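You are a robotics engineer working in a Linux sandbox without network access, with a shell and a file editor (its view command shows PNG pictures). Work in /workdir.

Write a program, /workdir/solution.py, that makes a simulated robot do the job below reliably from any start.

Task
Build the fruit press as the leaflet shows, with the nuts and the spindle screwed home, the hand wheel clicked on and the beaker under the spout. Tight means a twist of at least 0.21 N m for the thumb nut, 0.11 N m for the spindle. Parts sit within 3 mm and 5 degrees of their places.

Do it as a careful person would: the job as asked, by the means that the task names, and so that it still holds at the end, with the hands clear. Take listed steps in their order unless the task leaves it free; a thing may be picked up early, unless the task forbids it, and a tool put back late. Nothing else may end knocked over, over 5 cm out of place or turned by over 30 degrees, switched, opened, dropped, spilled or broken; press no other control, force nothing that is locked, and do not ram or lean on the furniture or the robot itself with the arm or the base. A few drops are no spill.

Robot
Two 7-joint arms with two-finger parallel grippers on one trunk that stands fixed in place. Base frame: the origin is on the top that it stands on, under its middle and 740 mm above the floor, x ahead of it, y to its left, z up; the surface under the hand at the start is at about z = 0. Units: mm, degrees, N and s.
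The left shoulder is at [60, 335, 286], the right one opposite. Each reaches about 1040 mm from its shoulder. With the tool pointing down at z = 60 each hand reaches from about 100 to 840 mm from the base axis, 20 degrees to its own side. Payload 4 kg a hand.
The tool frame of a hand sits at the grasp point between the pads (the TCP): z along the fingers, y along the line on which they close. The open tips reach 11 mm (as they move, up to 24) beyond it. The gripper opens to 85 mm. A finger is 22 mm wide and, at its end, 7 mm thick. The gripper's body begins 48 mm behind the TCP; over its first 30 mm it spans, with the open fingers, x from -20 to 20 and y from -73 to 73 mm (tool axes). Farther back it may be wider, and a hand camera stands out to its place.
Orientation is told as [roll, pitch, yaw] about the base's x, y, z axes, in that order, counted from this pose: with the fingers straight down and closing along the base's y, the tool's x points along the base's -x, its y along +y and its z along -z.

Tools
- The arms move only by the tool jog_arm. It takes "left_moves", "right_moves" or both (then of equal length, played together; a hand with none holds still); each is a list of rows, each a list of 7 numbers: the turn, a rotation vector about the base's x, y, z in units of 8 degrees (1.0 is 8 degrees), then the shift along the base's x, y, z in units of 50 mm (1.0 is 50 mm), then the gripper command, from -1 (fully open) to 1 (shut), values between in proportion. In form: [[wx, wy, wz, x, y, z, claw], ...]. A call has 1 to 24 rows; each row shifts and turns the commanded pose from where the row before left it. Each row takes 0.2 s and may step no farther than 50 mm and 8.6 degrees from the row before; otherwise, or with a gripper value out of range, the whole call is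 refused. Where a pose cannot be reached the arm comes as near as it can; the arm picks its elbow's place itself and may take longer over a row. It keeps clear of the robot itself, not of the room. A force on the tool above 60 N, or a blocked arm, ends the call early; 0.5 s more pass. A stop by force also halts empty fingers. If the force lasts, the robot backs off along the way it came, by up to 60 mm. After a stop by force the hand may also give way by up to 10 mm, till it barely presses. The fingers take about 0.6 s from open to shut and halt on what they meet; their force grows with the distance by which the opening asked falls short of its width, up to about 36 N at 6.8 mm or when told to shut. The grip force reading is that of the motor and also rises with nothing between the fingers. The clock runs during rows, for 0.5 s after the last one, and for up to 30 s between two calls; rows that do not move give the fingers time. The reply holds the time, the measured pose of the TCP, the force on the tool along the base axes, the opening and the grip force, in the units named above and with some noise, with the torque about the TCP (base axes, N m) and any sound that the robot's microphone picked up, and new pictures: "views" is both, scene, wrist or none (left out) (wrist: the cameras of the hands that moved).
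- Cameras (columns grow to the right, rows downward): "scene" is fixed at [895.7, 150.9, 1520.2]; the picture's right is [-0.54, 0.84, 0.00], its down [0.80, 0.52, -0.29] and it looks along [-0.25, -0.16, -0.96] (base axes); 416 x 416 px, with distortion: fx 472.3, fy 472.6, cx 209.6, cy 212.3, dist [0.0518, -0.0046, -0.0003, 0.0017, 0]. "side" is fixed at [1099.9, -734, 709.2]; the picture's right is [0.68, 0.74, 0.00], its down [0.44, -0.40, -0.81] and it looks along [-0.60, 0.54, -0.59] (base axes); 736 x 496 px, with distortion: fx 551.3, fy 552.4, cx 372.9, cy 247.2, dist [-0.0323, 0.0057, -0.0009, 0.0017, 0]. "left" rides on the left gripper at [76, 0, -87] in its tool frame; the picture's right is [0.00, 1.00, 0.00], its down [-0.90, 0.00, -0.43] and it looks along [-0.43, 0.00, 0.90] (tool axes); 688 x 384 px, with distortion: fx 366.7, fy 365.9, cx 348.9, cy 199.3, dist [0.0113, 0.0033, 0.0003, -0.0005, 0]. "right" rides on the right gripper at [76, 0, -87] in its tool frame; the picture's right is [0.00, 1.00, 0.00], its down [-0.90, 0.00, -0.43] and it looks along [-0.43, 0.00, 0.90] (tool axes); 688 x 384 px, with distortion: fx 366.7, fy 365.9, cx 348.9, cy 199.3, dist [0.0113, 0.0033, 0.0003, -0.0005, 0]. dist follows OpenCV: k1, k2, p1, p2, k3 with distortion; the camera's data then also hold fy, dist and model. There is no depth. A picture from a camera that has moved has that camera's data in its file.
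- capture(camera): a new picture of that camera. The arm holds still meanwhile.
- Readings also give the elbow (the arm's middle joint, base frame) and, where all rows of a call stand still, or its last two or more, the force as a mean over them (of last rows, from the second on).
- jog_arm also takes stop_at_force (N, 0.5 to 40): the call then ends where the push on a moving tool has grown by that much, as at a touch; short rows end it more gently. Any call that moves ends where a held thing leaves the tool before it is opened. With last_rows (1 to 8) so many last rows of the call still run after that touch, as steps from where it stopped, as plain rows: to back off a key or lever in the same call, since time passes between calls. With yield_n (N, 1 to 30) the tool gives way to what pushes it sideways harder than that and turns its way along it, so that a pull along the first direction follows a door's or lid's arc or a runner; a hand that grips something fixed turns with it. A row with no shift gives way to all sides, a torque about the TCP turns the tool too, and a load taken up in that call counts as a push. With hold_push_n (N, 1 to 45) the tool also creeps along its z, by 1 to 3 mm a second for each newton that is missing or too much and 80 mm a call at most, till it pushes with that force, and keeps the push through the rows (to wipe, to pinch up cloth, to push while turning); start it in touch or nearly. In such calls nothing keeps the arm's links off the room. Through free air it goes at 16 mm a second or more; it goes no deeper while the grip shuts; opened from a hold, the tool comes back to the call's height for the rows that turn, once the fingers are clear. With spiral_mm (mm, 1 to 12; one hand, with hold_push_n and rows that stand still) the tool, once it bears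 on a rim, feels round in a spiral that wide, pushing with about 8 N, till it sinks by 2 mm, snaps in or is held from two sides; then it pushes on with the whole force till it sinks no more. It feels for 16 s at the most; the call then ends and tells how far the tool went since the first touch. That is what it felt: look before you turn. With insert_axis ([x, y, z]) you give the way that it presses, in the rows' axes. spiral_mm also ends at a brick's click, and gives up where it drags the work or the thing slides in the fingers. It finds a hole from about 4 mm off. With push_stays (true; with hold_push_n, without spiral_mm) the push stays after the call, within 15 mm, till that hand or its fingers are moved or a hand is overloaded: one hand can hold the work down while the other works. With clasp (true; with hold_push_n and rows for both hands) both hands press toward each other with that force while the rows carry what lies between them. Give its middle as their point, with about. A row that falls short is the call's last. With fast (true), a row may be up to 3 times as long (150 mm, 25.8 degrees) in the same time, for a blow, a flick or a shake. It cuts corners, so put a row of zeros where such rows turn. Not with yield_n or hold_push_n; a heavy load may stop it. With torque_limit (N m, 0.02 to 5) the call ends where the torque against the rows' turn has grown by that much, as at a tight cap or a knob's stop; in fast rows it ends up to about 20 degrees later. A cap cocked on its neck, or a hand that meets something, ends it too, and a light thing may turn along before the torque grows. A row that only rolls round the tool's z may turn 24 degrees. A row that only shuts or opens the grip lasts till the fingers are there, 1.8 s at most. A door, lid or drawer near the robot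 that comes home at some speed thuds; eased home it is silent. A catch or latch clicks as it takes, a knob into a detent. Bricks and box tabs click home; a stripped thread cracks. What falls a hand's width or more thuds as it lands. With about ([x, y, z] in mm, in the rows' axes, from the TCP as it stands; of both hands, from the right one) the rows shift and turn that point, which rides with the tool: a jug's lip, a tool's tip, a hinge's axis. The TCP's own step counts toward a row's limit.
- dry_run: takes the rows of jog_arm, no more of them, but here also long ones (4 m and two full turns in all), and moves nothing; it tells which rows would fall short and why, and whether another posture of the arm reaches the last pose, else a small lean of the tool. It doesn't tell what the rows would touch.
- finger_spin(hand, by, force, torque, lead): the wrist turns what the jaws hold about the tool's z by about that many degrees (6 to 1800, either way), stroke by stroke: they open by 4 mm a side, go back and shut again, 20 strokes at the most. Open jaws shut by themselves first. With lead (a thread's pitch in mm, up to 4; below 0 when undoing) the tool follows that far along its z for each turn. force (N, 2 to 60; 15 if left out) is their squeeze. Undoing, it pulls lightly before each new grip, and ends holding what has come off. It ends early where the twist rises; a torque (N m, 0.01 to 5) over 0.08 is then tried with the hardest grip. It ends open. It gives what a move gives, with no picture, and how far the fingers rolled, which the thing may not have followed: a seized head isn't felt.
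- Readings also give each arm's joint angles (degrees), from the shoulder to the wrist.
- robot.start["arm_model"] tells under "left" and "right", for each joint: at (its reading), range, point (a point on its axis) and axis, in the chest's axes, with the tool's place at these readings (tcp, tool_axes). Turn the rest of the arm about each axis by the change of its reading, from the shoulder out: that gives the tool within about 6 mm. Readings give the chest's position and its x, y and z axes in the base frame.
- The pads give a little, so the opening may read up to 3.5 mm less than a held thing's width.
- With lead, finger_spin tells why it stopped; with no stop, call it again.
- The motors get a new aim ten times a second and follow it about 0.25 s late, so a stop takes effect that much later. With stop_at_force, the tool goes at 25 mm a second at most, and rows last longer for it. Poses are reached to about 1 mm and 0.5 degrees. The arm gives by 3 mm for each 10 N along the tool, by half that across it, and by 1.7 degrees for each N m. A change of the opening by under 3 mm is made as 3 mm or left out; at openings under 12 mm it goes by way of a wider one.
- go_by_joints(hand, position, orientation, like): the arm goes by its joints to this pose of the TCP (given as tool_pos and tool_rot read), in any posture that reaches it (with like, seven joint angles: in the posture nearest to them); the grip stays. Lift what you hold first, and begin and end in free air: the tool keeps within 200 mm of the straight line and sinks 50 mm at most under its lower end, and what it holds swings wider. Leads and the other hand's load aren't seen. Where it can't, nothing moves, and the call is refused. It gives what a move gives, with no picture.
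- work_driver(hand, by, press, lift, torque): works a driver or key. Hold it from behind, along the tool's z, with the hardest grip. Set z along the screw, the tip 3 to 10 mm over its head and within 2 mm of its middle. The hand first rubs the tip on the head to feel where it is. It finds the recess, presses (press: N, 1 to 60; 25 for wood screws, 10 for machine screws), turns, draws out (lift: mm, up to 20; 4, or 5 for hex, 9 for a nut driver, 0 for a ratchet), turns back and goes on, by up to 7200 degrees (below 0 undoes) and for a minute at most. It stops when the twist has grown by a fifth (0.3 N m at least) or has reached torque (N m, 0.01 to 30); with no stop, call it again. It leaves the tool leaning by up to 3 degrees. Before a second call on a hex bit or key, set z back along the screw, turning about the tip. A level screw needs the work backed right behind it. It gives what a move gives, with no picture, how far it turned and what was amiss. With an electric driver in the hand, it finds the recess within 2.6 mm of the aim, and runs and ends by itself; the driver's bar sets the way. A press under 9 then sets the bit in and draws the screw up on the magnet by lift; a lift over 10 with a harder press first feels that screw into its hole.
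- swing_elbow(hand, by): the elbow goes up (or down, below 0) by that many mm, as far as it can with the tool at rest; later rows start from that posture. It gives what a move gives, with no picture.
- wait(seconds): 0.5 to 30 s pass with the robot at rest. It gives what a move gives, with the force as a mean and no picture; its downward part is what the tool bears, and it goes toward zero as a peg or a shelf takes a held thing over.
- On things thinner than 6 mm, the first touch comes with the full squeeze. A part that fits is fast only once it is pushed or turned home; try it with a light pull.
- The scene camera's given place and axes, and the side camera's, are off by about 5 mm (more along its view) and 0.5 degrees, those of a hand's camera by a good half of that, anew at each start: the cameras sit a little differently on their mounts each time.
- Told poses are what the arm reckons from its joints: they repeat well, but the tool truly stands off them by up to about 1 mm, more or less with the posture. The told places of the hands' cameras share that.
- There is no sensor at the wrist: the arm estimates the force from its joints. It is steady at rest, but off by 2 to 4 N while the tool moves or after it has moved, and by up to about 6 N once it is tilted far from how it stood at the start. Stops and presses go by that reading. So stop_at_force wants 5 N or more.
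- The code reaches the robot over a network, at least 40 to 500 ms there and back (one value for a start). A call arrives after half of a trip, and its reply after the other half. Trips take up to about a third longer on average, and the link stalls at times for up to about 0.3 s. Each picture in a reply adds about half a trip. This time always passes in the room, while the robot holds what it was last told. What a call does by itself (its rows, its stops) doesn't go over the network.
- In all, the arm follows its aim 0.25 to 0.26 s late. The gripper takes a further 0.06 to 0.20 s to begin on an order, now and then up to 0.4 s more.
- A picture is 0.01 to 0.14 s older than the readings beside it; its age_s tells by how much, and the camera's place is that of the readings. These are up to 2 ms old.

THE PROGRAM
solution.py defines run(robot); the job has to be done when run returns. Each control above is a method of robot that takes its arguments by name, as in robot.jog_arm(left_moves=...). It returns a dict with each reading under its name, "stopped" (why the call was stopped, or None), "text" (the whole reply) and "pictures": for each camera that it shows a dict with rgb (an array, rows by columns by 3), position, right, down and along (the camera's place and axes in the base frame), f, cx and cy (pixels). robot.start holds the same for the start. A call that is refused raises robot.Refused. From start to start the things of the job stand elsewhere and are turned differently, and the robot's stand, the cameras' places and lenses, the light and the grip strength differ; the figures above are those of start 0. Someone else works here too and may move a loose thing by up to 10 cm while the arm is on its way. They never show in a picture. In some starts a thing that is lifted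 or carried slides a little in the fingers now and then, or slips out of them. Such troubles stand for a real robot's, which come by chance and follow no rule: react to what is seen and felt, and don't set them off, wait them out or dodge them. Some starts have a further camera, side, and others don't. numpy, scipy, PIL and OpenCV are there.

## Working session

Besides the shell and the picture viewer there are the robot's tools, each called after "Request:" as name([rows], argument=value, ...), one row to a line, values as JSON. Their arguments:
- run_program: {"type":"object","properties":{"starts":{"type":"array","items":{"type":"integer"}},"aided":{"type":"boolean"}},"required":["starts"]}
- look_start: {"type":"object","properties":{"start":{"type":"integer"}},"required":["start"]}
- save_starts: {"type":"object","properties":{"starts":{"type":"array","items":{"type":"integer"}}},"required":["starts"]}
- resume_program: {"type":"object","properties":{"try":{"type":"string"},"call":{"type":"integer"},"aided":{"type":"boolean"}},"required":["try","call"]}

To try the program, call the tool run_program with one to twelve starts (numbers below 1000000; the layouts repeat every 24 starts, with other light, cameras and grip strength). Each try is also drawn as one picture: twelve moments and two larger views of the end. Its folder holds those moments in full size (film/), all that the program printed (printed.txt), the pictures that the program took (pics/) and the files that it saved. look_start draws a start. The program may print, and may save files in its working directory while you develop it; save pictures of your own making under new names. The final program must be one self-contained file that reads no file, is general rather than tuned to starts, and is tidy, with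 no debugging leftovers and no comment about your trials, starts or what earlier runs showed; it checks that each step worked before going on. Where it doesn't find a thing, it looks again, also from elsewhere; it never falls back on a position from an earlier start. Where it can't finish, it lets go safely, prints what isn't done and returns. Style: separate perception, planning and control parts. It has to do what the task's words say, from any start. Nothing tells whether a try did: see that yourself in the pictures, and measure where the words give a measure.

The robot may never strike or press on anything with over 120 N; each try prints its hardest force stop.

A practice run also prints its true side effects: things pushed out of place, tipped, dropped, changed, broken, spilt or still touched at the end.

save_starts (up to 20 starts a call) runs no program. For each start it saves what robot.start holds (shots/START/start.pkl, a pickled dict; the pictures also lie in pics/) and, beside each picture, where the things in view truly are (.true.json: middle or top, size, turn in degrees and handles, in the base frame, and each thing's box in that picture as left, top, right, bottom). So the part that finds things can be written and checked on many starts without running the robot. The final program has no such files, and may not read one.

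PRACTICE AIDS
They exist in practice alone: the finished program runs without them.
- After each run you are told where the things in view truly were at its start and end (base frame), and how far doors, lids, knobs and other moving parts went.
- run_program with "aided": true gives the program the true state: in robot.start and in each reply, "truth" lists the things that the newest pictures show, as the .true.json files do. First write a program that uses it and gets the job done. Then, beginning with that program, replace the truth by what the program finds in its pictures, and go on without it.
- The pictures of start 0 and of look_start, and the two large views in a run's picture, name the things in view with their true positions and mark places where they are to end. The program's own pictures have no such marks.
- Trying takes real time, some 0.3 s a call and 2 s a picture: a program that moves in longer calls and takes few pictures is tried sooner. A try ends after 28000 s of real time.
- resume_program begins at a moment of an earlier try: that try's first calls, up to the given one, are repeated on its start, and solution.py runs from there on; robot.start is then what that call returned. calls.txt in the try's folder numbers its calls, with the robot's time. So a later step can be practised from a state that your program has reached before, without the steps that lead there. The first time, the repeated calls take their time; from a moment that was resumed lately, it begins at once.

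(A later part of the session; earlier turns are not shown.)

```bash
cd /workdir/dev; cat src/40_planning.py
```

```text
# ======================================================================================
# Planning: reach, clearance, grasps, viewpoints and routes.
# A stance is a tool pose as six numbers: its position, its lean about x and y, and its yaw,
# which counts on past a half turn so that the wrist is never asked to pass its stop.
# ======================================================================================

CRUISE = 125.0      # above all loose things
SHOVE = 100.0       # how far someone may have moved one


def pose_of(stance):
    return shift(*stance[:3]) @ turn(*stance[3:5]) @ turn(z=stance[5]) @ FINGERS_DOWN


class Limb:
    """The reach of an arm that works with its elbow up."""

    UPPER_ARM, FOREARM, WRIST = 421.0, 314.0, 309.5

    def __init__(self, shoulder):
        self.shoulder = np.array(shoulder, float)
        self.shunned = []       # poses at which something has gone wrong

    def elbow_and_wrist(self, tool):
        wrist = moved(tool, [0, 0, -self.WRIST])
        out = unit(wrist - self.shoulder)
        span = np.clip(norm(wrist - self.shoulder), 150, self.UPPER_ARM + self.FOREARM)
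        along = (self.UPPER_ARM ** 2 - self.FOREARM ** 2 + span ** 2) / (2 * span)
        up = unit(np.dot(DOWN, out) * out - DOWN)
        return self.shoulder + out * along + up * np.sqrt(max(self.UPPER_ARM ** 2 - along ** 2, 0)), wrist

    def posture(self, tool):
        """The span from shoulder to wrist, the wrist's bend and roll, and how far ahead the elbow is."""
        elbow, wrist = self.elbow_and_wrist(tool)
        forearm = (wrist - elbow) @ tool[:3, :3]
        bend = angle_between(forearm, [0, 0, 1])
        level_roll = self.stance(tool)[5] - bearing(wrist - self.shoulder)
        roll = level_roll + wrapped(bearing(forearm) - level_roll) * ramp(bend, 15, 40)
        ahead = (elbow - self.shoulder)[:2] @ unit((wrist - self.shoulder)[:2])
        return norm(wrist - self.shoulder), bend, max(abs(roll), abs(level_roll)), ahead

    def strain(self, tool):
        """How awkward a pose is; infinite if it is out of reach."""
        span, bend, roll, ahead = self.posture(tool)
        if not 265 < span < 722 or bend > 112 or roll > 152:
            return np.inf
        shunned = sum(norm((tool - pose)[:3] * [1, 1, 1, 0.002]) < 0.33 for pose in self.shunned)
        return (1.5 * ramp(span, 695, 722) + ramp(bend, 25, 0) + (roll / 150) ** 2 + ramp(roll, 135, 152)
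                + 4 * ramp(ahead, 100, 0) + 3 * shunned)

    def stance(self, tool, near=None):
        """The stance of a pose, with the yaw that lies nearest to a given one or to the far side."""
        lean = unit(np.cross(DOWN, tool[:3, 2])) * angle_between(DOWN, tool[:3, 2])
        if near is None:
            near = bearing(moved(tool, [0, 0, -self.WRIST]) - self.shoulder)
        return np.r_[tool[:3, 3], lean[:2], near + wrapped(heading(turn(*-lean) @ tool) - near)]

    def outward_lean(self, point):
        return np.cross(DOWN, unit((point - self.shoulder) * [1, 1, 0]))[:2]

    def raised(self, stance, height=0.0):
        """A stance lifted to a height, and leaning outward as far as the reach demands."""
        stance = np.r_[stance[:2], max(stance[2], height), stance[3:]]
        for _ in range(20):
            span, bend, *_ = self.posture(pose_of(stance))
            if span < 718 and bend < 110:
                break
            stance[3:5] += 2 * self.outward_lean(stance[:3])
        return stance


def height_of(tool, opening):
    """How far the hand is above the table, less a margin that grows away from its tips."""
    corners = hand_shape(round(opening)).corners
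    return (moved(tool, corners)[:, 2] + 0.06 * np.minimum(corners[:, 2], 0)).min()


class Obstacles:
    """The table and the surfaces of the things on it."""

    FAR = 25.0

    def __init__(self, things):
        self.points = np.vstack([thing.skin for thing in things] + [np.zeros((0, 3))])
        self.loose = [thing for thing in things if not thing.built and thing.name not in ("base", "leaflet")]

    def floor(self, start, goal, width):
        """The height that clears all loose things that might have been moved into a lane."""
        lane = np.linspace(start[:2], goal[:2], 20)
        return 20 + max([25] + [moved(thing.pose, thing.shape.corners)[:, 2].max() for thing in self.loose
                                if norm(lane - thing.middle[:2], axis=1).min() < SHOVE + width + thing.shape.size[:2].max() / 2])

    def gap(self, shape, pose):
        """The room that is left round a shape at a pose, counted up to FAR."""
        local = moved(inverse(pose), self.points)
        local = local[((local > shape.corners.min(0) - self.FAR) & (local < shape.corners.max(0) + self.FAR)).all(1)]
        gap = self.FAR
        for solid in shape.solids:
            near = local[((local - solid.middle) ** 2).sum(1) < (solid.radius + self.FAR) ** 2]
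            gap = min(gap, solid.distance(near).min(initial=self.FAR))
        return gap

    def room(self, limb, tool, opening, load=None):
        """The room round the hand, its forearm and a load, which is a thing posed in the tool's frame."""
        hand = hand_shape(round(opening))
        elbow, wrist = limb.elbow_and_wrist(tool)
        tall = self.points[self.points[:, 2] > min(elbow[2], wrist[2]) - 90] - elbow
        share = np.clip(tall @ (wrist - elbow) / limb.FOREARM ** 2, 0, 1)
        forearm = norm(tall - share[:, None] * (wrist - elbow), axis=1).min(initial=np.inf) - 60
        room = min(self.gap(hand, tool), forearm, 3 * height_of(tool, opening))
        if load is None:
            return room
        return min(room, self.gap(load.shape, tool @ load.pose), moved(tool @ load.pose, load.shape.corners)[:, 2].min())

    def room_along(self, limb, tool, opening, way):
        return min(self.room(limb, shift(*way * share) @ tool, opening) for share in (0, 0.15, 0.3, 0.6, 1))


def obstacles_in(scene, *without):
    """All known things but some. The press counts even while it is lost, where it was last seen."""
    return Obstacles(scene.known(*without) + scene.group(scene.base) * bool(scene.base.lost and scene.ground))


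def row_count(start, end, pace, turning=8.0):
    change = end - start
    return max(norm(change[:3]) / pace, (norm(change[3:5]) + abs(change[5])) / turning)


def plan_route(limb, start, goal, obstacles, opening, load=None):
    """Stances that lead up, across and down to a goal with room to spare, or None.

    A load is kept low for as much of the way as it can be.
    """
    corners = np.vstack([hand_shape(round(opening)).corners] + ([moved(load.pose, load.shape.corners)] if load else []))
    floor = obstacles.floor(start, goal, max(load.shape.radius, 50)) if load else CRUISE
    floor *= norm(goal[:2] - start[:2]) > 60

    def room(stance):
        return obstacles.room(limb, pose_of(stance), opening, load)

    def lowest(stance):
        return moved(pose_of(stance), corners)[:, 2].min()

    def is_free(first, last, need, above=-np.inf):
        shares = np.linspace(0, 1, int(row_count(first, last, 12, 5)) + 2)
        return (min(lowest(first), lowest(last)) >= above
                and all(room(first + (last - first) * share) >= need for share in shares))

    def low_road(first, up, over):
        for share in (0.85, 0.7, 0.55, 0.4, 0.25):
            top = up + (over - up) * share
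            height = max(first[2], *(end[2] + floor - lowest(end) for end in (first, top)))
            lifted, foot = (np.r_[end[:2], height, end[3:]] for end in (first, top))
            if top[2] > height + 40 and is_free(lifted, foot, 18) and is_free(foot, top, 18):
                return [lifted, foot, top]
        return [up]

    def in_the_open(stance, need):
        """A stance from which the hand can rise, beside one that may lie under something."""
        ways = [np.zeros(3), -pose_of(stance)[:3, 2]] + [turn(z=angle)[:3, 0] for angle in range(0, 360, 45)]
        beside = (stance + np.r_[distance * way, 0, 0, 0] for distance in (40, 100) for way in ways)
        return next((other for other in beside if limb.strain(pose_of(other)) < np.inf
                     and is_free(stance, other, need) and is_free(other, limb.raised(other, 400), need)), stance)

    def over_the_top(first, last, leaving, arriving):
        for need in (18, 8):
            for height in np.arange(max(first[2], last[2]), 520, 20):
                up, over = limb.raised(first, height), limb.raised(last, height)
                if is_free(up, over, need, floor) and is_free(first, up, leaving) and is_free(over, last, arriving):
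                    return [first, *(low_road(first, up, over) if load and floor else [up]), over, last, goal]
        return None

    if not load and is_free(start, goal, 18, floor):
        return [goal]
    for spare in (8, 2):
        needs = min(room(start) - 2, spare), np.clip(room(goal) - 2, 0, spare)
        route = over_the_top(start, goal, *needs) or over_the_top(*map(in_the_open, (start, goal), needs), *needs)
        if route:
            return route
    return None


def plan_view(limb, target, distance, camera_bearing, obstacles, opening, obliquity=25.5):
    """A tool pose whose camera looks at a point, from about a bearing and so far off the vertical."""
    choices = []
    for yaw, lean in product(camera_bearing + np.arange(-180, 180, 15), (0, 8, 16, 25.5, 34, 42)):
        tool = pose_of(np.r_[0, 0, 0, lean * limb.outward_lean(target), yaw])
        camera = tool @ CAMERA_IN_TOOL
        tool[:3, 3] = target - distance * camera[:3, 2] - camera[:3, 3]
        cost = (limb.strain(tool) + abs(yaw - camera_bearing) / 20 + lean / 40
                + abs(angle_between(camera[:3, 2], DOWN) - obliquity) / 10)
        if cost < np.inf:
            choices.append((cost, tool))
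    choices.sort(key=lambda choice: choice[0])
    return next((tool for _, tool in choices if obstacles.room(limb, tool, opening) > 18), None)


@dataclass
class Transfer:
    cost: float
    limb: Limb
    part: Thing
    grasp: Grasp
    host: Thing
    seat: Seat              # turned to suit the grasp
    pick: np.ndarray = None     # the part's pose where it is taken, turned likewise

    def target(self, height=0.0, aside=0.0):
        """The part's pose at its seat, or above and beside it."""
        return shift(z=height) @ frame_of(self.host) @ shift(aside) @ self.seat.pose


def way_out(part, obstacles):
    """The shift by which a part is best lifted free."""
    if part.host:
        return part.lift * UP
    slants = [part.pose[:3, 2], -part.pose[:3, 2]]
    slants += [unit(rise * UP + turn(z=angle)[:3, 0]) for rise in (1, 0.2) for angle in range(0, 360, 45)]
    ways = [part.lift * UP] + [1.4 * part.lift * way for way in slants if way[2] > 0.15]
    return max(ways, key=lambda way: min(-1.5, *(obstacles.gap(part.shape, shift(*way * share) @ part.pose)
                                                 for share in (0.2, 0.45, 0.7, 1))))


def best_turn(limb, poses, grasp, obstacles, way):
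    """Of some poses of a part, the best for a hand that holds it there and along a way: its cost and the pose."""
    strains = [max(limb.strain(pose @ grasp.tool), limb.strain(shift(*way) @ pose @ grasp.tool)) for pose in poses]
    best = np.inf, None
    for index in np.argsort(strains):
        if strains[index] >= best[0]:
            break
        tool, back = poses[index] @ grasp.tool, poses[index][:3, :3] @ grasp.back
        room = min(obstacles.room_along(limb, tool, grasp.width + grasp.spare, each)
                   for each in [way] + [60 * back] * bool(angle_between(way, back) > 5))
        cost = strains[index] + 3 * ramp(room, 7, 1)
        if room > 1 and cost < best[0]:
            best = cost, poses[index]
    return best


def plan_placing(limb, part, grasp, host, seat, obstacles, rest=np.eye(4)):
    """How an arm puts a part, held in some way, into a seat or lays it there; None if it cannot."""
    frame = frame_of(host)
    poses = [frame @ seat.pose @ turn(z=angle) @ rest
             for angle in np.arange(0, 360, seat.period or KINDS[part.name].period or 15)]
    if not host:    # a part that is laid down should not point away from the arm that has to stand it up
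        outward = unit((seat.pose[:3, 3] - limb.shoulder)[:2])
        poses = [pose for pose in poses if pose[:2, 2] @ outward < 0.15 and obstacles.gap(part.shape, pose) > 15]
    way_in = frame[:3, :3] @ [seat.aside, 0, 4 if seat.aside else seat.hover]
    cost, place = best_turn(limb, poses, grasp, obstacles, way_in)
    return None if place is None else Transfer(cost, limb, part, grasp, host, replace(seat, pose=inverse(frame) @ place))


def plan_transfer(limb, part, host, seat, obstacles):
    """The best way for an arm to take a part to a seat, or None."""
    kind = KINDS[part.name]
    poses = [part.pose @ turn(z=angle) for angle in np.arange(0, 360, kind.period or 15)]
    lift, best = way_out(part, obstacles), None
    for grasp in sorted(kind.grasps, key=lambda grasp: grasp.cost):
        if best and grasp.cost >= best.cost:
            break
        cost, pick = best_turn(limb, poses, grasp, obstacles, lift)
        plan = None if pick is None else plan_placing(limb, part, grasp, host, seat, obstacles)
        if plan and (not best or plan.cost + cost + grasp.cost < best.cost):
            best = replace(plan, cost=plan.cost + cost + grasp.cost, pick=pick)
    return best


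def awkwardness(tool):
    return (angle_between(tool[:3, 2], DOWN) / 45) ** 2


def depth_in_hand(part, grasp):
    """How far a part reaches in between the fingers, from their tips."""
    x, y, z = moved(inverse(grasp.tool), part.shape.skin).T
    return tip_reach(grasp.width) - z[(np.abs(x) < 14) & (np.abs(y) < grasp.width / 2 + 12)].min()


def pinches(part):
    """The grasps of a part that lies anyhow: by any handle, at any lean, and as deep as the table allows."""
    up = part.pose[2, :3]
    for handle in KINDS[part.name].handles:
        length = norm(np.subtract(handle.end, handle.start))
        spine, tip = np.linspace(handle.start, handle.end, int(length) + 1), tip_reach(handle.width)
        lines = ([turn(z=bearing(up) + angle)[:3, 1] for angle in range(0, 360, 30)] if handle.across is None
                 else [np.multiply(handle.across, side) for side in (-1, 1)])
        count = min(int(length / 16) + 1, 5)
        for line, lean, index in product(lines, range(-60, 61, 10), range(count)):
            if abs(line @ up) > 0.6:
                continue
            down = unit((line @ up) * line - up)
            frame = shift(*spine[int((index + 0.5) / count * length)])
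            frame[:3, :3] = np.c_[np.cross(line, down), line, down]
            deepest = frame @ turn(y=lean) @ shift(z=8 - tip)
            least = (2 - height_of(part.pose @ deepest, handle.width + 10)) / -(down @ up)
            for rise in {max(least, each) for each in (0, 4, 8)}:
                tool = shift(*-rise * down) @ deepest
                x, _, z = moved(inverse(tool), spine).T
                held = spine[(np.abs(x) < 10.5) & (z < tip - 0.5) & (z > tip - 30)]
                if len(held) >= 6:
                    point = held.mean(0)
                    cost = 8 / len(held) + norm(point - part.shape.middle) / 45 + 3 * abs(line @ up) + 4 / handle.width
                    yield Grasp(tool, point, handle.width, 10, cost + awkwardness(part.pose @ tool),
                                (2, 0.4, 2, 1, 3, 1), -tool[:3, 2])


def rests(part, grasp):
    """The poses in which a held part can be set on the table, each with the one that it comes to rest in."""
    kind = KINDS[part.name]
    spins = [0] if kind.period >= 180 else np.array([90, 270]) - bearing(grasp.tool[:3, 1])
    for tilts in [(tilt, tilt) for tilt in kind.tilts] + list(kind.topples):
        for spin in spins if tilts[0] else [0]:
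            yield [kind.shape.lying(tilt) @ turn(z=spin) for tilt in tilts]


def depth_within(points, probes):
    """How far some probes lie inside the convex outline of some points in a plane."""
    sides = ConvexHull(points).equations
    return -(probes @ sides[:, :2].T + sides[:, 2]).max(1)


def free_spots(ground, obstacles, limbs, part):
    """A few seats on open parts of the table, within the easy reach of some arms and near a part."""
    axes = [np.arange(low, high, 20) for low, high in zip(np.min(ground, axis=0), np.max(ground, axis=0))]
    grid = np.stack(np.meshgrid(*axes), -1).reshape(-1, 2)
    inside, room = depth_within(ground, grid), cKDTree(obstacles.points[:, :2]).query(grid)[0]
    stretch = np.max([np.abs(norm(grid - limb.shoulder[:2], axis=1) - 480) for limb in limbs], axis=0)
    merit = (np.minimum(room, 90) + 0.3 * np.minimum(inside, 100) - 0.05 * norm(grid - part.middle[:2], axis=1)
             - 0.1 * stretch)
    spots = []
    for index in np.argsort(-merit):
        if inside[index] > 15 and room[index] > 35 and all(norm(grid[index] - spot) > 80 for spot in spots):
            spots.append(grid[index])
    return [Seat(part.name, shift(*spot), 5, 35, 15) for spot in spots[:5]]


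def search_places(ground, start):
    """Places from which all of the table that is in use can be searched, the nearest to a point first."""
    grid = start[:2] + 240 * np.array(list(product(range(-5, 6), repeat=2)))
    grid = grid[depth_within(ground, grid) > -130]
    return grid[np.argsort(norm(grid - start[:2], axis=1))]


def plan_shunts(limb, part, places, obstacles):
    """Ways to pinch a part and set it down at some places, the more upright first: each transfer and its outcome."""
    in_holders, on_table = ([place for place in places if bool(place[0]) == held] for held in (True, False))
    options = []
    for grasp in pinches(part):
        strain = limb.strain(part.pose @ grasp.tool)
        endings = [(np.eye(4), np.eye(4), in_holders)]
        endings += [(rest, settled, on_table) for rest, settled in rests(part, grasp)
                    if height_of(rest @ grasp.tool, grasp.width + grasp.spare) > 1.5]
        for rest, settled, seats in endings:
            after, leaning = part.at(settled), awkwardness(rest @ grasp.tool)
            if seats and strain < np.inf and leaning < 2.1:
                rank = 0 if not after.fallen else 1 if after.tilt < part.tilt - 30 else 2
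                options.append((rank, grasp.cost + strain + leaning, grasp, rest, settled, seats))
    options.sort(key=lambda option: option[:2])
    lift, itself = way_out(part, obstacles), Obstacles([part])

    @lru_cache(maxsize=None)
    def pick_cost(grasp):
        tool, opening = part.pose @ grasp.tool, grasp.width + grasp.spare
        clear = (depth_in_hand(part, grasp) < 42 and itself.gap(hand_shape(round(grasp.width + 3)), tool) > 0
                 and min(itself.gap(hand_shape(round(opening)), tool @ shift(z=-back)) for back in (0, 10, 25)) > 1.5)
        return best_turn(limb, [part.pose], grasp, obstacles, lift)[0] if clear else np.inf

    for rank in range(3):
        usable = islice((option[1:] for option in options if option[0] == rank and pick_cost(option[2]) < np.inf), 30)
        for cost, grasp, rest, settled, seats in sorted(usable, key=lambda option: option[0] + pick_cost(option[1]))[:12]:
            plans = [plan_placing(limb, part, grasp, host, seat, obstacles, rest) for host, seat in seats]
            for plan in sorted(filter(None, plans), key=lambda plan: plan.cost):
                after = replace(part, pose=plan.target() @ inverse(rest) @ settled, host=plan.host, lift=plan.seat.hover)
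                yield replace(plan, cost=plan.cost + cost + after.tilt / 10, pick=part.pose), after


class Strategy:
    """Decides which part is moved next, by which arm and to where."""

    def __init__(self, scene, limbs):
        self.scene = scene
        self.limbs = sorted(limbs, key=lambda limb: norm(limb.shoulder - scene.base.middle))
        self.builder = self.limbs[0]

    def best(self, plans):
        return min(filter(None, plans), key=lambda plan: plan.cost + 2 * (plan.limb is not self.builder), default=None)

    def places(self, limb, part):
        """Where a part can wait, each as a host (None for the table) and a seat."""
        scene = self.scene
        seats = [(host, seat) for host, seat in scene.holder_seats(part)
                 if not host.lost and obstacles_in(scene, part, host).gap(part.shape, host.pose @ seat.pose) > 12]
        spots = free_spots(scene.ground, obstacles_in(scene, part), [limb, self.builder], part)
        return seats + [(None, spot) for spot in spots]

    def building(self, part, *absent):
        """The transfer of a part to its place in the press."""
        seat = next(seat for seat in self.scene.open_steps() if seat.name == part.name)
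        obstacles = obstacles_in(self.scene, part, *absent)
        limbs = [self.builder] if part.name == "stave" else self.limbs
        return self.best(plan_transfer(limb, part, self.scene.base, seat, obstacles) for limb in limbs)

    def shunting(self, part, away_from=None):
        """A transfer that takes a part out of the way, stands it up or brings it within reach."""
        obstacles, verdicts, plans = obstacles_in(self.scene, part), {}, []
        urgent = part.fallen or away_from is not None or self.scene.touches_press(part)
        places = {limb: [(host, seat) for host, seat in self.places(limb, part)
                         if away_from is None or norm((frame_of(host) @ seat.pose)[:2, 3] - away_from[:2]) > 100]
                  for limb in self.limbs}

        def leads_on(after):
            if not after.fallen:
                return bool(self.building(after, part))
            return any(then.tilt < after.tilt - 30 for limb in self.limbs
                       for _, then in islice(plan_shunts(limb, after, places[limb], obstacles), 1))

        def promising(after):
            place = after.pose.round(1).tobytes()
            verdicts[place] = verdicts[place] if place in verdicts else leads_on(after)
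            return verdicts[place]

        for limb in self.limbs:
            shunts = plan_shunts(limb, part, places[limb], obstacles)
            shunts = list(islice(shunts, 10)) if urgent else takewhile(lambda shunt: not shunt[1].fallen, shunts)
            plans.append(next((plan for plan, after in shunts if promising(after)), None))
            if urgent and shunts:
                plans.append(replace(shunts[0][0], cost=shunts[0][0].cost + 4))
        return self.best(plans)

    def unblocking(self, part):
        """A transfer that takes away one of a part's neighbours; a stave may come out of its slot for that."""
        step = self.scene.open_steps()[0]
        gaps = {thing: thing.distance(part.skin).min() for thing in self.scene.parts(part)
                if not thing.built or thing.name == step.name == "stave"}
        plans = (self.shunting(thing, part.middle) for thing in sorted(gaps, key=gaps.get)[:3] if gaps[thing] < 50)
        return next(filter(None, plans), None)

    def next_transfer(self):
        """What lies astray on the press goes first; then the part for the next step, as directly as it can."""
        step = self.scene.open_steps()[0]
        loose = sorted((part for part in self.scene.parts() if not part.built),
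                       key=lambda part: (not part.fallen, -norm(part.middle - self.builder.shoulder)))
        wanted = [part for part in loose if part.name == step.name]
        upright = [part for part in wanted if not part.fallen]
        choices = [(way, part) for part in filter(self.scene.touches_press, loose)
                   for way in [self.building] * (part in upright) + [self.shunting, self.unblocking]]
        choices += [(self.building, part) for part in upright]
        choices += product((self.shunting, self.building, self.unblocking), wanted)
        return next(filter(None, (way(part) for way, part in dict.fromkeys(choices))), None)

    def putting_down(self, plan):
        """The transfer that gets rid of a held part after another one has failed."""
        limb, part, places, rest = plan.limb, plan.part, self.places(plan.limb, plan.part), np.eye(4)
        if plan.host is not self.scene.base:
            picked = part.at(plan.pick)
            places = [place for place in places if not place[0]]
            rest = shift(*-picked.middle[:2], -picked.skin[:, 2].min()) @ plan.pick
        obstacles = obstacles_in(self.scene, part)
        plans = (plan_placing(limb, part, plan.grasp, host, seat, obstacles, rest) for host, seat in places)
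        return next((replace(placing, pick=plan.pick) for placing in plans if placing), None)
```

```bash
cd /workdir/dev; cat src/50_control.py
```

```text
# ======================================================================================
# Control: the arms' moves, grips and pictures.
# ======================================================================================

class Trouble(Exception):
    """A step did not go as it should."""


class Failure(Exception):
    """The job cannot be finished."""


class Link:
    """The robot and its latest readings."""

    def __init__(self, robot):
        self.robot = robot
        self.readings = dict(robot.start)
        self.heard = ""

    def call(self, control, **arguments):
        try:
            reply = getattr(self.robot, control)(**arguments)
        except self.robot.Refused as refusal:
            raise Trouble(f"{control} was refused: {refusal}") from refusal
        self.readings.update(reply)
        self.heard += "".join(line for line in reply["text"].splitlines() if line.startswith("heard"))
        return reply

    def view(self, camera):
        return View(self.call("capture", camera=camera)["pictures"][camera])


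def eased(start, goal, pace):
    """Poses, one to a row, on the straight way between two stances; a quick move eases in and out."""
    count = int(np.ceil(row_count(start, goal, pace) - 1e-6))
    ease = [1 / 3, 2 / 3] if pace > 10 and row_count(start, goal, 12, 3) > 1 else []
    speeds = np.array(ease + [1.0] * max(count - len(ease), 0 if ease else 1) + ease[::-1])
    return [pose_of(start + (goal - start) * share) for share in np.cumsum(speeds) / speeds.sum()]


class Arm:
    MAX_ROWS = 24
    EASY_POSTURE = [0, 15, 0, 90, 0, 75, 0]

    def __init__(self, link, side):
        self.link, self.side = link, side
        self.sign = 1 if side == "left" else -1
        self.limb = Limb(np.add(link.readings["chest position"], [60, 335 * self.sign, 0]))
        self.mount = None       # how its camera sits, once that is measured
        self.asked = 85.0
        self.load = None        # the held part, posed in the tool's frame
        self.aim = self.yaw = None
        self.take_bearings()
        self.parking = pose_of(np.r_[self.limb.shoulder[:2] + [330, 250 * self.sign], 380, 0, 0, 0])

    def reading(self, name):
        return np.array(self.link.readings[f"{self.side}_{name}"], float)

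    @property
    def tool(self):
        pose = shift(*self.reading("tool_pos"))
        pose[:3, :3] = Rotation.from_euler("xyz", self.reading("tool_rot"), degrees=True).as_matrix()
        return pose @ turn(y=180)

    @property
    def stance(self):
        return self.stance_of(self.aim)

    @property
    def opening(self):
        return float(self.reading("grip_width"))

    def stance_of(self, tool):
        """The stance of a pose near the present one."""
        return self.limb.stance(tool, self.yaw)

    def take_bearings(self):
        """Reads off where the tool is and how far the wrist is wound up."""
        self.aim = self.tool
        self.yaw = bearing(self.aim[:3, 3] - self.limb.shoulder) - self.sign * self.reading("joint angles")[6]

    def jog(self, steps, **options):
        """Sends shifts and turns as rows. Returns why the arm was stopped, or None."""
        rows = [[*(rotation / 8 * min(1, 8.55 / max(norm(rotation), 1e-9))),
                 *(offset / 50 * min(1, 49.8 / max(norm(offset), 1e-9))), 1 - 2 * self.asked / 85]
                for offset, rotation in steps]
        return self.link.call("jog_arm", **{f"{self.side}_moves": np.round(rows, 5).tolist()}, **options)["stopped"]

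    def hold(self, rows=1, **options):
        return self.jog([(np.zeros(3), np.zeros(3))] * rows, **options)

    def follow(self, poses, **options):
        """Goes through poses, one to a row. Returns why the arm was stopped, or None.

        Part of what the arm misses a pose by is chance, so the next move makes up for only part of it.
        """
        for first in range(0, len(poses), self.MAX_ROWS):
            chain = [self.aim] + poses[first:first + self.MAX_ROWS]
            stopped = self.jog([step_between(a, b) for a, b in zip(chain, chain[1:])], **options)
            reached = np.argmin([row_count(self.limb.stance(pose), self.limb.stance(self.tool), 45)
                                 for pose in chain]) if stopped else len(chain) - 1
            for pose in chain[:reached + 1]:
                self.yaw = self.stance_of(pose)[5]
            self.aim = self.tool if stopped else chain[-1]
            if stopped:
                return stopped
        miss = norm(self.aim[:3, 3] - self.tool[:3, 3])
        self.aim = blend(self.aim, self.tool, 0.55 + 0.45 * ramp(miss, 1.2, 4))
        return None

    def sail(self, stances, pace=45.0):
        """Goes through free air, straight from each stance to the next."""
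        legs = list(zip([self.stance] + stances, stances))
        poses = []
        for start, goal in [leg for leg in legs if row_count(*leg, 2, 1) > 1] or legs[-1:]:
            poses += poses[-1:] + eased(start, goal, pace)
        stopped = self.follow(poses)
        if stopped:
            raise Trouble(f"the {self.side} arm was stopped: {stopped}")
        offset, rotation = step_between(self.tool, poses[-1])
        if norm(offset) > 10 or norm(rotation) > 5:
            self.limb.shunned.append(poses[-1])
            self.aim = self.tool
            raise Trouble(f"the {self.side} arm does not get to where it is sent")

    def move(self, tool, pace=45.0):
        self.sail([self.stance_of(tool)], pace)

    def rise(self, height, pace=45.0):
        self.move(shift(z=height) @ self.aim, pace)

    def settle(self, tool, tolerance=0.7):
        """Makes up for what the last move missed a pose by."""
        for allowed in (tolerance, 1.5 * tolerance, 2.5 * tolerance):
            if norm(self.tool[:2, 3] - tool[:2, 3]) > allowed:
                self.move(tool)
        if norm(self.tool[:3, 3] - tool[:3, 3]) > 5:
            raise Trouble(f"the {self.side} arm does not get to where it is sent")

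    def feel(self, tool, force, pace):
        """Goes slowly toward a pose until it is there or pushes with a force. Returns whether it does push."""
        stopped = self.follow(eased(self.stance, self.stance_of(tool), pace), stop_at_force=force)
        if stopped and "force" not in stopped:
            raise Trouble(f"the {self.side} arm was stopped: {stopped}")
        return bool(stopped)

    def grope(self, reach, force):
        """Feels round for a hole under the held part."""
        self.hold(2, hold_push_n=force, spiral_mm=reach, insert_axis=list(DOWN))
        self.aim = shift(z=-0.6 * max(self.reading("contact_force")[2], 0)) @ self.tool

    def spin(self, angle, pitch, torque=None):
        """Turns what is between the jaws. Returns how far the fingers rolled, and whether the twist rose."""
        options = {"torque": torque} if torque else {"force": 40}
        reply = self.link.call("finger_spin", hand=self.side, by=angle, lead=pitch * np.sign(angle), **options)
        self.take_bearings()
        self.asked = self.opening
        return abs(reply.get("fingers rolled", 0.0)), bool(reply["stopped"])

    def unwind(self):
        """Goes back to an easy posture if the joints have wound up toward their stops."""
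        joints = np.abs(self.reading("joint angles"))
        if joints[[0, 2, 4]].max() > 130 or joints[6] > 170:
            self.follow(eased(self.stance, self.limb.raised(self.stance, 400), 45))
            orientation = Rotation.from_matrix((self.parking @ turn(y=180))[:3, :3]).as_euler("xyz", degrees=True)
            self.link.call("go_by_joints", hand=self.side, position=self.parking[:3, 3].tolist(),
                           orientation=orientation.tolist(), like=self.EASY_POSTURE)
            self.take_bearings()

    def travel(self, tool, obstacles):
        """Goes to a pose by a route that keeps clear of the obstacles."""
        if not self.load:
            self.unwind()
        route = plan_route(self.limb, self.stance, self.limb.stance(tool), obstacles,
                           max(self.opening, self.asked), self.load)
        if route is None:
            self.limb.shunned.append(tool)
            raise Trouble(f"the {self.side} arm has no free route")
        self.sail(route, 25 if self.load else 45)

    def grip(self, opening):
        self.asked = float(np.clip(opening, 0, 85))
        self.hold()

    def look(self):
        self.hold(views="wrist")
        hand = Thing("hand", hand_shape(round(self.opening)), self.tool)
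        return View(self.link.readings["pictures"][self.side], self.mount, hand)
```

```bash
cd /workdir/dev; cat src/60_job.py
```

```text
# ======================================================================================
# The job: looking, handling, and the leaflet's steps in their order.
# ======================================================================================

class Lookout:
    """Takes the cameras to where they are needed. One arm at a time is out over the table."""

    def __init__(self, link, arms, scene):
        self.link, self.arms, self.scene = link, arms, scene
        self.active = None

    def arms_for(self, point):
        """Both arms, first the one that is better placed to look at a point."""
        return sorted(self.arms, key=lambda arm: norm(arm.limb.shoulder[:2] - point[:2]) + 200 * (arm.mount is None))

    def use(self, arm):
        if self.active not in (None, arm):
            self.active.travel(self.active.parking, obstacles_in(self.scene))
        self.active = arm

    def view_from(self, arms, target, distance, camera_bearing, obliquity):
        """A picture of a point, taken by the first of some arms that can, in a list; none if none can."""
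        for arm in arms:
            tool = plan_view(arm.limb, np.array(target), distance, camera_bearing, obstacles_in(self.scene), 85, obliquity)
            if tool is not None:
                self.use(arm)
                arm.travel(tool, obstacles_in(self.scene))
                arm.asked = 85
                return [arm.look()]
        return []

    def begin(self):
        """Takes both hands out of the way, and finds the press and the leaflet."""
        views = [View(picture) for camera, picture in self.link.readings["pictures"].items() if camera in ("scene", "side")]
        for arm in self.arms:
            arm.sail([arm.limb.raised(arm.stance, 400)])
            arm.travel(arm.parking, obstacles_in(self.scene))
        views.append(self.link.view("scene"))
        self.scene.find(views[-1:], self.scene.base)
        for place in ([550, y, 0] for y in (0, 300, -300, 600, -600)):
            if self.scene.base.lost:
                self.scene.find(self.view_from(self.arms_for(place), place, 560, 0, 0), self.scene.base)
        if self.scene.base.lost:
            raise Failure("the base of the press is not to be found")
        self.scene.find_leaflet(views)

    def calibrate(self, arm):
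        """Measures how an arm's camera sits, by looking at one thing from all sides."""
        if arm.mount is not None:
            return
        scene, base = self.scene, self.scene.base
        hoops = [hoop for hoop in scene.known() if "hoop" in hoop.name and not (hoop.host or hoop.fallen)]
        thing = min([base] + hoops, key=lambda thing: abs(norm((thing.middle - arm.limb.shoulder)[:2]) - 450)
                    - 80 * (thing is base))
        target = moved(thing.pose, [0, 0, min(thing.shape.middle[2], PLATE_TOP)])
        distance, outward = 330 if thing is base else 230, bearing(target - arm.limb.shoulder)
        views = [view for side, scale, obliquity in ((0, 1.5, 0), (45, 1, 25), (135, 1, 25), (-135, 1, 25), (-45, 1, 25))
                 for view in self.view_from([arm], target, distance * scale, outward + side, obliquity)]
        found = calibrate(views, thing, scene.known(thing))
        if found is None:
            scene.lose(thing)
            raise Trouble(f"the {thing.name} is not where it was")
        arm.mount = found[0]
        scene.shove(thing, found[1] @ inverse(thing.pose))

    def survey(self):
        """Looks over the table round the press, from more and more places, for the things that stand on it."""
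        scene, views = self.scene, []
        for x, y, side in ((50, -280, 0), (50, 280, 0), (150, 0, 0), (-60, 380, 90), (-60, -380, -90), (-120, 0, 0)):
            target = moved(scene.base.pose, [x, y, 0])
            views += self.view_from(self.arms_for(target), target, 560, heading(scene.base.pose) + side, 0)
            if len(views) >= 2:
                scene.check(views)
                for thing in scene.lost_standing():
                    scene.find(views, thing)
                if not scene.lost_standing():
                    return

    def tour(self, place):
        """Pictures of a place from four sides."""
        arm, points = self.arms_for(place)[0], obstacles_in(self.scene).points
        self.calibrate(arm)
        tallest = points[norm(points[:, :2] - place[:2], axis=1) < 70, 2].max(initial=50)
        target = np.r_[place[:2], 0.6 * tallest]
        return [view for side in (-140, -60, 60, 140)
                for view in self.view_from([arm], target, 400, bearing(target - arm.limb.shoulder) + side, 30)]

    def seek(self, thing, place):
        """Looks round a place for a lost thing, and for whatever it may have knocked over."""
        scene, views = self.scene, self.tour(place)
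        if len(views) < 2:
            return
        scene.hunt(views, thing, place)
        if not thing.lost and norm(thing.middle[:2] - place[:2]) > 90:
            scene.lose(thing)
            place = thing.middle
            views = self.tour(place)
            scene.hunt(views, thing, place)
        for other in scene.check(views, thing) + scene.check_staves(views, thing):
            scene.hunt(views, other, other.middle)

    def search(self, thing):
        """Looks for a lost thing where it was; if that has been done in vain, all over the table."""
        if thing.sought:
            self.survey()
            for place in search_places(self.scene.ground, thing.middle):
                if thing.lost:
                    self.seek(thing, place)
            if thing.lost:
                raise Failure(f"the {thing.name} is not to be found")
        elif self.scene.colours[thing.name]:
            self.seek(thing, thing.middle)
        else:
            self.survey()
        thing.sought = True


class Handling:
    """Carries out one transfer with one arm, checking each stage."""

    def __init__(self, arm, scene, plan):
        self.arm, self.scene, self.plan = arm, scene, plan
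        self.part, self.grasp, self.seat = plan.part, plan.grasp, plan.seat
        self.kind = KINDS[self.part.name]
        self.under_way = False      # from when the part is taken until it has been looked at in its seat
        self.placed = False

    @property
    def holds(self):
        return bool(self.arm.load) and self.arm.opening > max(self.grasp.width - 4, 0.8)

    def backed_off(self, pose, distance):
        """The tool's pose at some distance from its grasp on the part at a pose."""
        stance = self.arm.limb.stance(pose @ shift(*distance * self.grasp.back) @ self.grasp.tool)
        return pose_of(self.arm.limb.raised(stance))

    def lose(self, thing):
        self.scene.lose(thing)
        raise Trouble(f"the {thing.name} is not where it should be")

    def spot(self, sway):
        """Places the part anew before it is taken."""
        view, part, scene = self.arm.look(), self.part, self.scene
        if not scene.track(view, part.host or part, sway):
            self.lose(part.host or part)
        spread = 0.7, sway, 0.3, 0.3, 0.3, bool(self.kind.period)
        if part.host and not scene.refine(view, part, centre_frame(part), spread, 0.3):
            self.lose(part)

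    def approach(self):
        """Brings the open fingers to both sides of the part. Returns the pose from which they went in."""
        arm, part, grasp = self.arm, self.part, self.grasp
        part.pose = self.plan.pick
        arm.asked = min(grasp.width + grasp.spare + 20, 85)
        arm.travel(self.backed_off(part.pose, self.kind.look), obstacles_in(self.scene))
        self.spot(5)
        offset, rotation = step_between(self.plan.pick, part.pose)
        if norm(offset) > 15 or norm(rotation) > 15:
            raise Trouble(f"the {part.name} has been moved")
        arm.asked = grasp.width + grasp.spare
        distance = depth_in_hand(part, grasp) + 11
        arm.move(self.backed_off(part.pose, distance))
        self.spot(2)
        outside, goal = self.backed_off(part.pose, distance), part.pose @ grasp.tool
        arm.settle(outside, 1.2)
        if arm.feel(goal, 9, 5) and norm((arm.tool - goal)[:3, 3]) > 3.5:
            self.back_out(outside)
        return outside

    def back_out(self, outside):
        arm = self.arm
        arm.limb.shunned.append(self.part.pose @ self.grasp.tool)
        arm.load, self.under_way = None, False
        self.scene.lose(self.part)
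        arm.grip(self.grasp.width + self.grasp.spare)
        arm.move(outside, 10)
        raise Trouble(f"the {self.part.name} did not come along with the fingers")

    def fetch(self):
        """Takes the part and lifts it free."""
        arm, part, grasp = self.arm, self.part, self.grasp
        outside, way = self.approach(), way_out(part, obstacles_in(self.scene, part))
        if part.host is self.scene.base and self.seat.thread:
            self.unscrew()
        arm.grip(0)
        print("grip", part.name, arm.opening)
        if abs(arm.opening - grasp.width) > 3.5:
            self.back_out(outside)
        arm.load = part.at(inverse(arm.tool) @ part.pose)
        arm.load.pose[1, 3] = inverse(grasp.tool)[1, 3]
        part.host, part.built, self.under_way = None, None, True
        if arm.feel(shift(*way) @ arm.aim, 20, 5):
            self.back_out(outside)

    def unscrew(self):
        """Takes the part off the thread on which it has been left."""
        height = self.arm.tool[2, 3]
        for _ in range(3):
            self.arm.spin(-1800, self.seat.pitch, 1.5 * self.seat.torque)
            if self.arm.opening < self.grasp.width + 3:
                break
        self.part.pose = shift(z=self.arm.tool[2, 3] - height) @ self.part.pose

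    def sight(self, doubt):
        """Places the held part in the hand, and the thing that it is to go into."""
        arm, part, host = self.arm, self.part, self.plan.host
        view = arm.look()
        part.pose = view.hand.pose @ arm.load.pose
        frame = view.hand.pose.copy()
        frame[:3, 3] = moved(part.pose, self.grasp.point)
        seen = any(self.scene.refine(view, part, frame, np.multiply(self.grasp.play, [scale, 1] * 2 + [scale, 1]), need)
                   for scale, need in ((doubt, 0.5), (3 * doubt, 0.35)))
        arm.load.pose = inverse(view.hand.pose) @ part.pose
        if not seen and host is self.scene.base:
            raise Trouble(f"the {part.name} is not held as it should be")
        if host and not self.scene.track(view, host, 1.5) and host is self.scene.base:
            self.lose(host)

    def insert(self):
        """Brings the held part to its seat, or to where its thread or catch begins."""
        arm, plan, seat = self.arm, self.plan, self.seat
        stop = seat.thread + 3 * seat.clicks
        allowed = min(3.5, (seat.entry - stop) * 0.6) if seat.entry else 3.5

        def tool_at(height, aside=0.0):
            return plan.target(height, aside) @ inverse(arm.load.pose)

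        def short():
            return (arm.tool @ arm.load.pose)[2, 3] - plan.target(stop)[2, 3]

        for attempt in range(4):
            arm.travel(tool_at(seat.hover, seat.aside), obstacles_in(self.scene, self.part))
            self.sight(1 + min(attempt, 1))
            arm.sail([arm.stance_of(tool_at(height, seat.aside)) for height in (seat.hover - 4, seat.entry + 5)], 25)
            if not plan.host:
                arm.feel(tool_at(-20), 7, 2.5)
                return
            if seat.aside and arm.feel(tool_at(5), 8, 4):
                arm.move(tool_at(seat.hover, seat.aside + 6), 8)
                continue
            arm.settle(tool_at(seat.entry + 5))
            touched = seat.entry > stop + 25 and arm.feel(tool_at(stop + 6), 9, 5)
            touched = arm.feel(tool_at(stop - 3), 7, 2) or touched
            print("touched", touched, round(short(), 1))
            if short() > 1.5:
                arm.feel(tool_at(stop - 9), 13, 2.5)
                print("pushed", round(short(), 1))
            if short() > allowed and attempt and seat.entry:
                arm.grope(3, 12)
                print("groped", round(short(), 1))
            if short() <= allowed:
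                return
            arm.rise(max(seat.entry + 8 - stop - short(), 8), 8)
            arm.move(tool_at(seat.entry + 8, seat.aside), 8)
        raise Trouble(f"the {seat.name} does not go into its place")

    def screw(self):
        """Screws the held part home, and then tight."""
        arm, seat = self.arm, self.seat
        needed = seat.thread / seat.pitch * 360
        arm.load, self.part.pose = None, self.plan.target(seat.thread)
        turned, jams = 0.0, 0
        while turned < needed + 1500 and jams < 3:
            rolled, risen = arm.spin(1800 if turned else 480, seat.pitch, 0.3)
            turned += max(rolled, 1)
            if risen and turned > needed - 600:
                arm.spin(40, seat.pitch, seat.torque)
                return
            jams += risen
            if turned < 600:
                centred = self.plan.target(seat.thread - turned / 360 * seat.pitch) @ self.grasp.tool
                arm.sail([np.r_[centred[:3, 3], 0, 0, arm.stance[5]]], 5)
        raise Trouble(f"the {seat.name} does not screw home")

    def click(self):
        """Presses the held part on until its catch is heard to take, or it withstands a light pull."""
        arm = self.arm
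        arm.link.heard = ""
        for force in (30, 38):
            arm.feel(shift(z=-0.8 * force) @ arm.tool, force, 3)
            arm.aim = shift(z=-0.6 * max(arm.reading("contact_force")[2], 0)) @ arm.tool
            arm.move(arm.tool, 5)
            if "snap" in arm.link.heard or "click" in arm.link.heard:
                return
        if not arm.feel(shift(z=14) @ arm.aim, 9, 1):
            raise Trouble(f"the {self.seat.name} does not click on")

    def release(self):
        """Opens the fingers and draws them back."""
        arm = self.arm
        arm.load = None
        arm.grip(self.grasp.width + self.grasp.spare)
        arm.move(self.backed_off(arm.aim @ inverse(self.grasp.tool), max(self.seat.entry, 35)), 15)

    def confirm(self):
        """Looks whether the part sits in its seat. One that has been laid down has to be looked for anew."""
        part, seat, scene = self.part, self.seat, self.scene
        home = self.plan.target()
        part.pose, part.host, part.lift, self.under_way = home, self.plan.host, seat.hover, False
        if part.fallen:
            scene.lose(part)
            return
        self.arm.move(self.backed_off(home, max(self.kind.look, seat.entry)))
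        spread = 2, 2, 2, 1.5, 1.5, 1.5 * bool(self.kind.period)
        seen = scene.refine(self.arm.look(), part, centre_frame(part), spread, 0.45)
        offset, rotation = step_between(*(pose @ shift(*part.shape.middle) for pose in (home, part.pose)))
        print("seated", part.name, seen, offset.round(1), rotation.round(1))
        if not (seen or seat.thread or seat.clicks) or norm(offset * [1, 1, 0.6]) > 4 or norm(rotation) > 4.5:
            self.lose(part)
        part.pose = home
        if part.host is scene.base:
            part.built = scene.open_steps()[0]

    def deliver(self):
        """Puts the held part into its seat, unless it is there already, and lets go of it."""
        self.under_way = True
        if not self.placed:
            self.insert()
            if self.seat.thread:
                self.screw()
            if self.seat.clicks:
                self.click()
            self.placed = True
        self.release()
        self.confirm()

    def abandon(self):
        """Lets go of a part that is no longer in hand, or lowers one that is until it rests."""
        arm = self.arm
        if self.holds:
            arm.feel(shift(z=-arm.aim[2, 3]) @ arm.aim, 7, 5)
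        if arm.load:
            self.part.pose = arm.tool @ arm.load.pose
        self.scene.lose(self.part)
        self.under_way = False
        self.release()


class Job:
    ACTIONS = 24    # that one step of the leaflet may take

    def __init__(self, robot):
        link = Link(robot)
        self.scene = Scene()
        self.arms = {arm.limb: arm for arm in (Arm(link, "left"), Arm(link, "right"))}
        self.lookout = Lookout(link, list(self.arms.values()), self.scene)
        self.handling = None

    @property
    def busy(self):
        return bool(self.handling) and self.handling.under_way

    def transfer(self):
        plan = Strategy(self.scene, self.arms).next_transfer()
        if plan is None:
            name = self.scene.open_steps()[0].name
            for part in [part for part in self.scene.parts() if part.name == name and not part.built][:1]:
                self.scene.lose(part.host or part)
            raise Trouble(f"no arm can take the {name} to its place")
        arm = self.arms[plan.limb]
        self.lookout.calibrate(arm)
        self.lookout.use(arm)
        print("PLAN", plan.part.name, arm.side, round(plan.cost, 2), plan.grasp.width, round(plan.grasp.cost, 2), plan.host and plan.host.name)
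        self.handling = Handling(arm, self.scene, plan)
        self.handling.fetch()
        self.handling.deliver()

    def empty_hand(self):
        """After a trouble: puts down the part if it is still held, and takes it for lost if it is not."""
        handling = self.handling
        handling.arm.hold(3)
        plan = handling.holds and Strategy(self.scene, self.arms).putting_down(handling.plan)
        if plan:
            self.handling = Handling(handling.arm, self.scene, plan)
        if plan or handling.placed:
            self.handling.deliver()
        else:
            handling.abandon()

    def advance(self):
        """Does the one thing that is most pressing."""
        if self.busy:
            self.empty_hand()
        elif self.scene.missing():
            self.lookout.search(self.scene.missing())
        else:
            self.transfer()

    def build(self):
        self.lookout.begin()
        actions = Counter()
        while self.scene.open_steps():
            step = self.scene.open_steps()[0]
            actions[step] += 1
            if actions[step] > self.ACTIONS:
                raise Failure(f"the {step.name} could not be put in its place")
            try:
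                self.advance()
            except Trouble as trouble:
                print(f"Trying again, as {trouble}.")

    def leave(self):
        """Ends with both hands empty and clear of everything."""
        for attempt in range(5):
            try:
                if self.busy and attempt < 2:
                    self.empty_hand()
                if self.busy:
                    self.handling.abandon()
                self.lookout.use(None)
                return
            except Trouble as trouble:
                print(f"Trying again, as {trouble}.")

    def run(self):
        try:
            self.build()
        except (Failure, Trouble) as reason:
            print(f"Giving up, as {reason}.")
        self.leave()
        undone = [seat.name for seat in self.scene.open_steps()]
        print("Not fitted: " + ", ".join(undone) + "." if undone else "The press is built.")


def run(robot):
    Job(robot).run()
```

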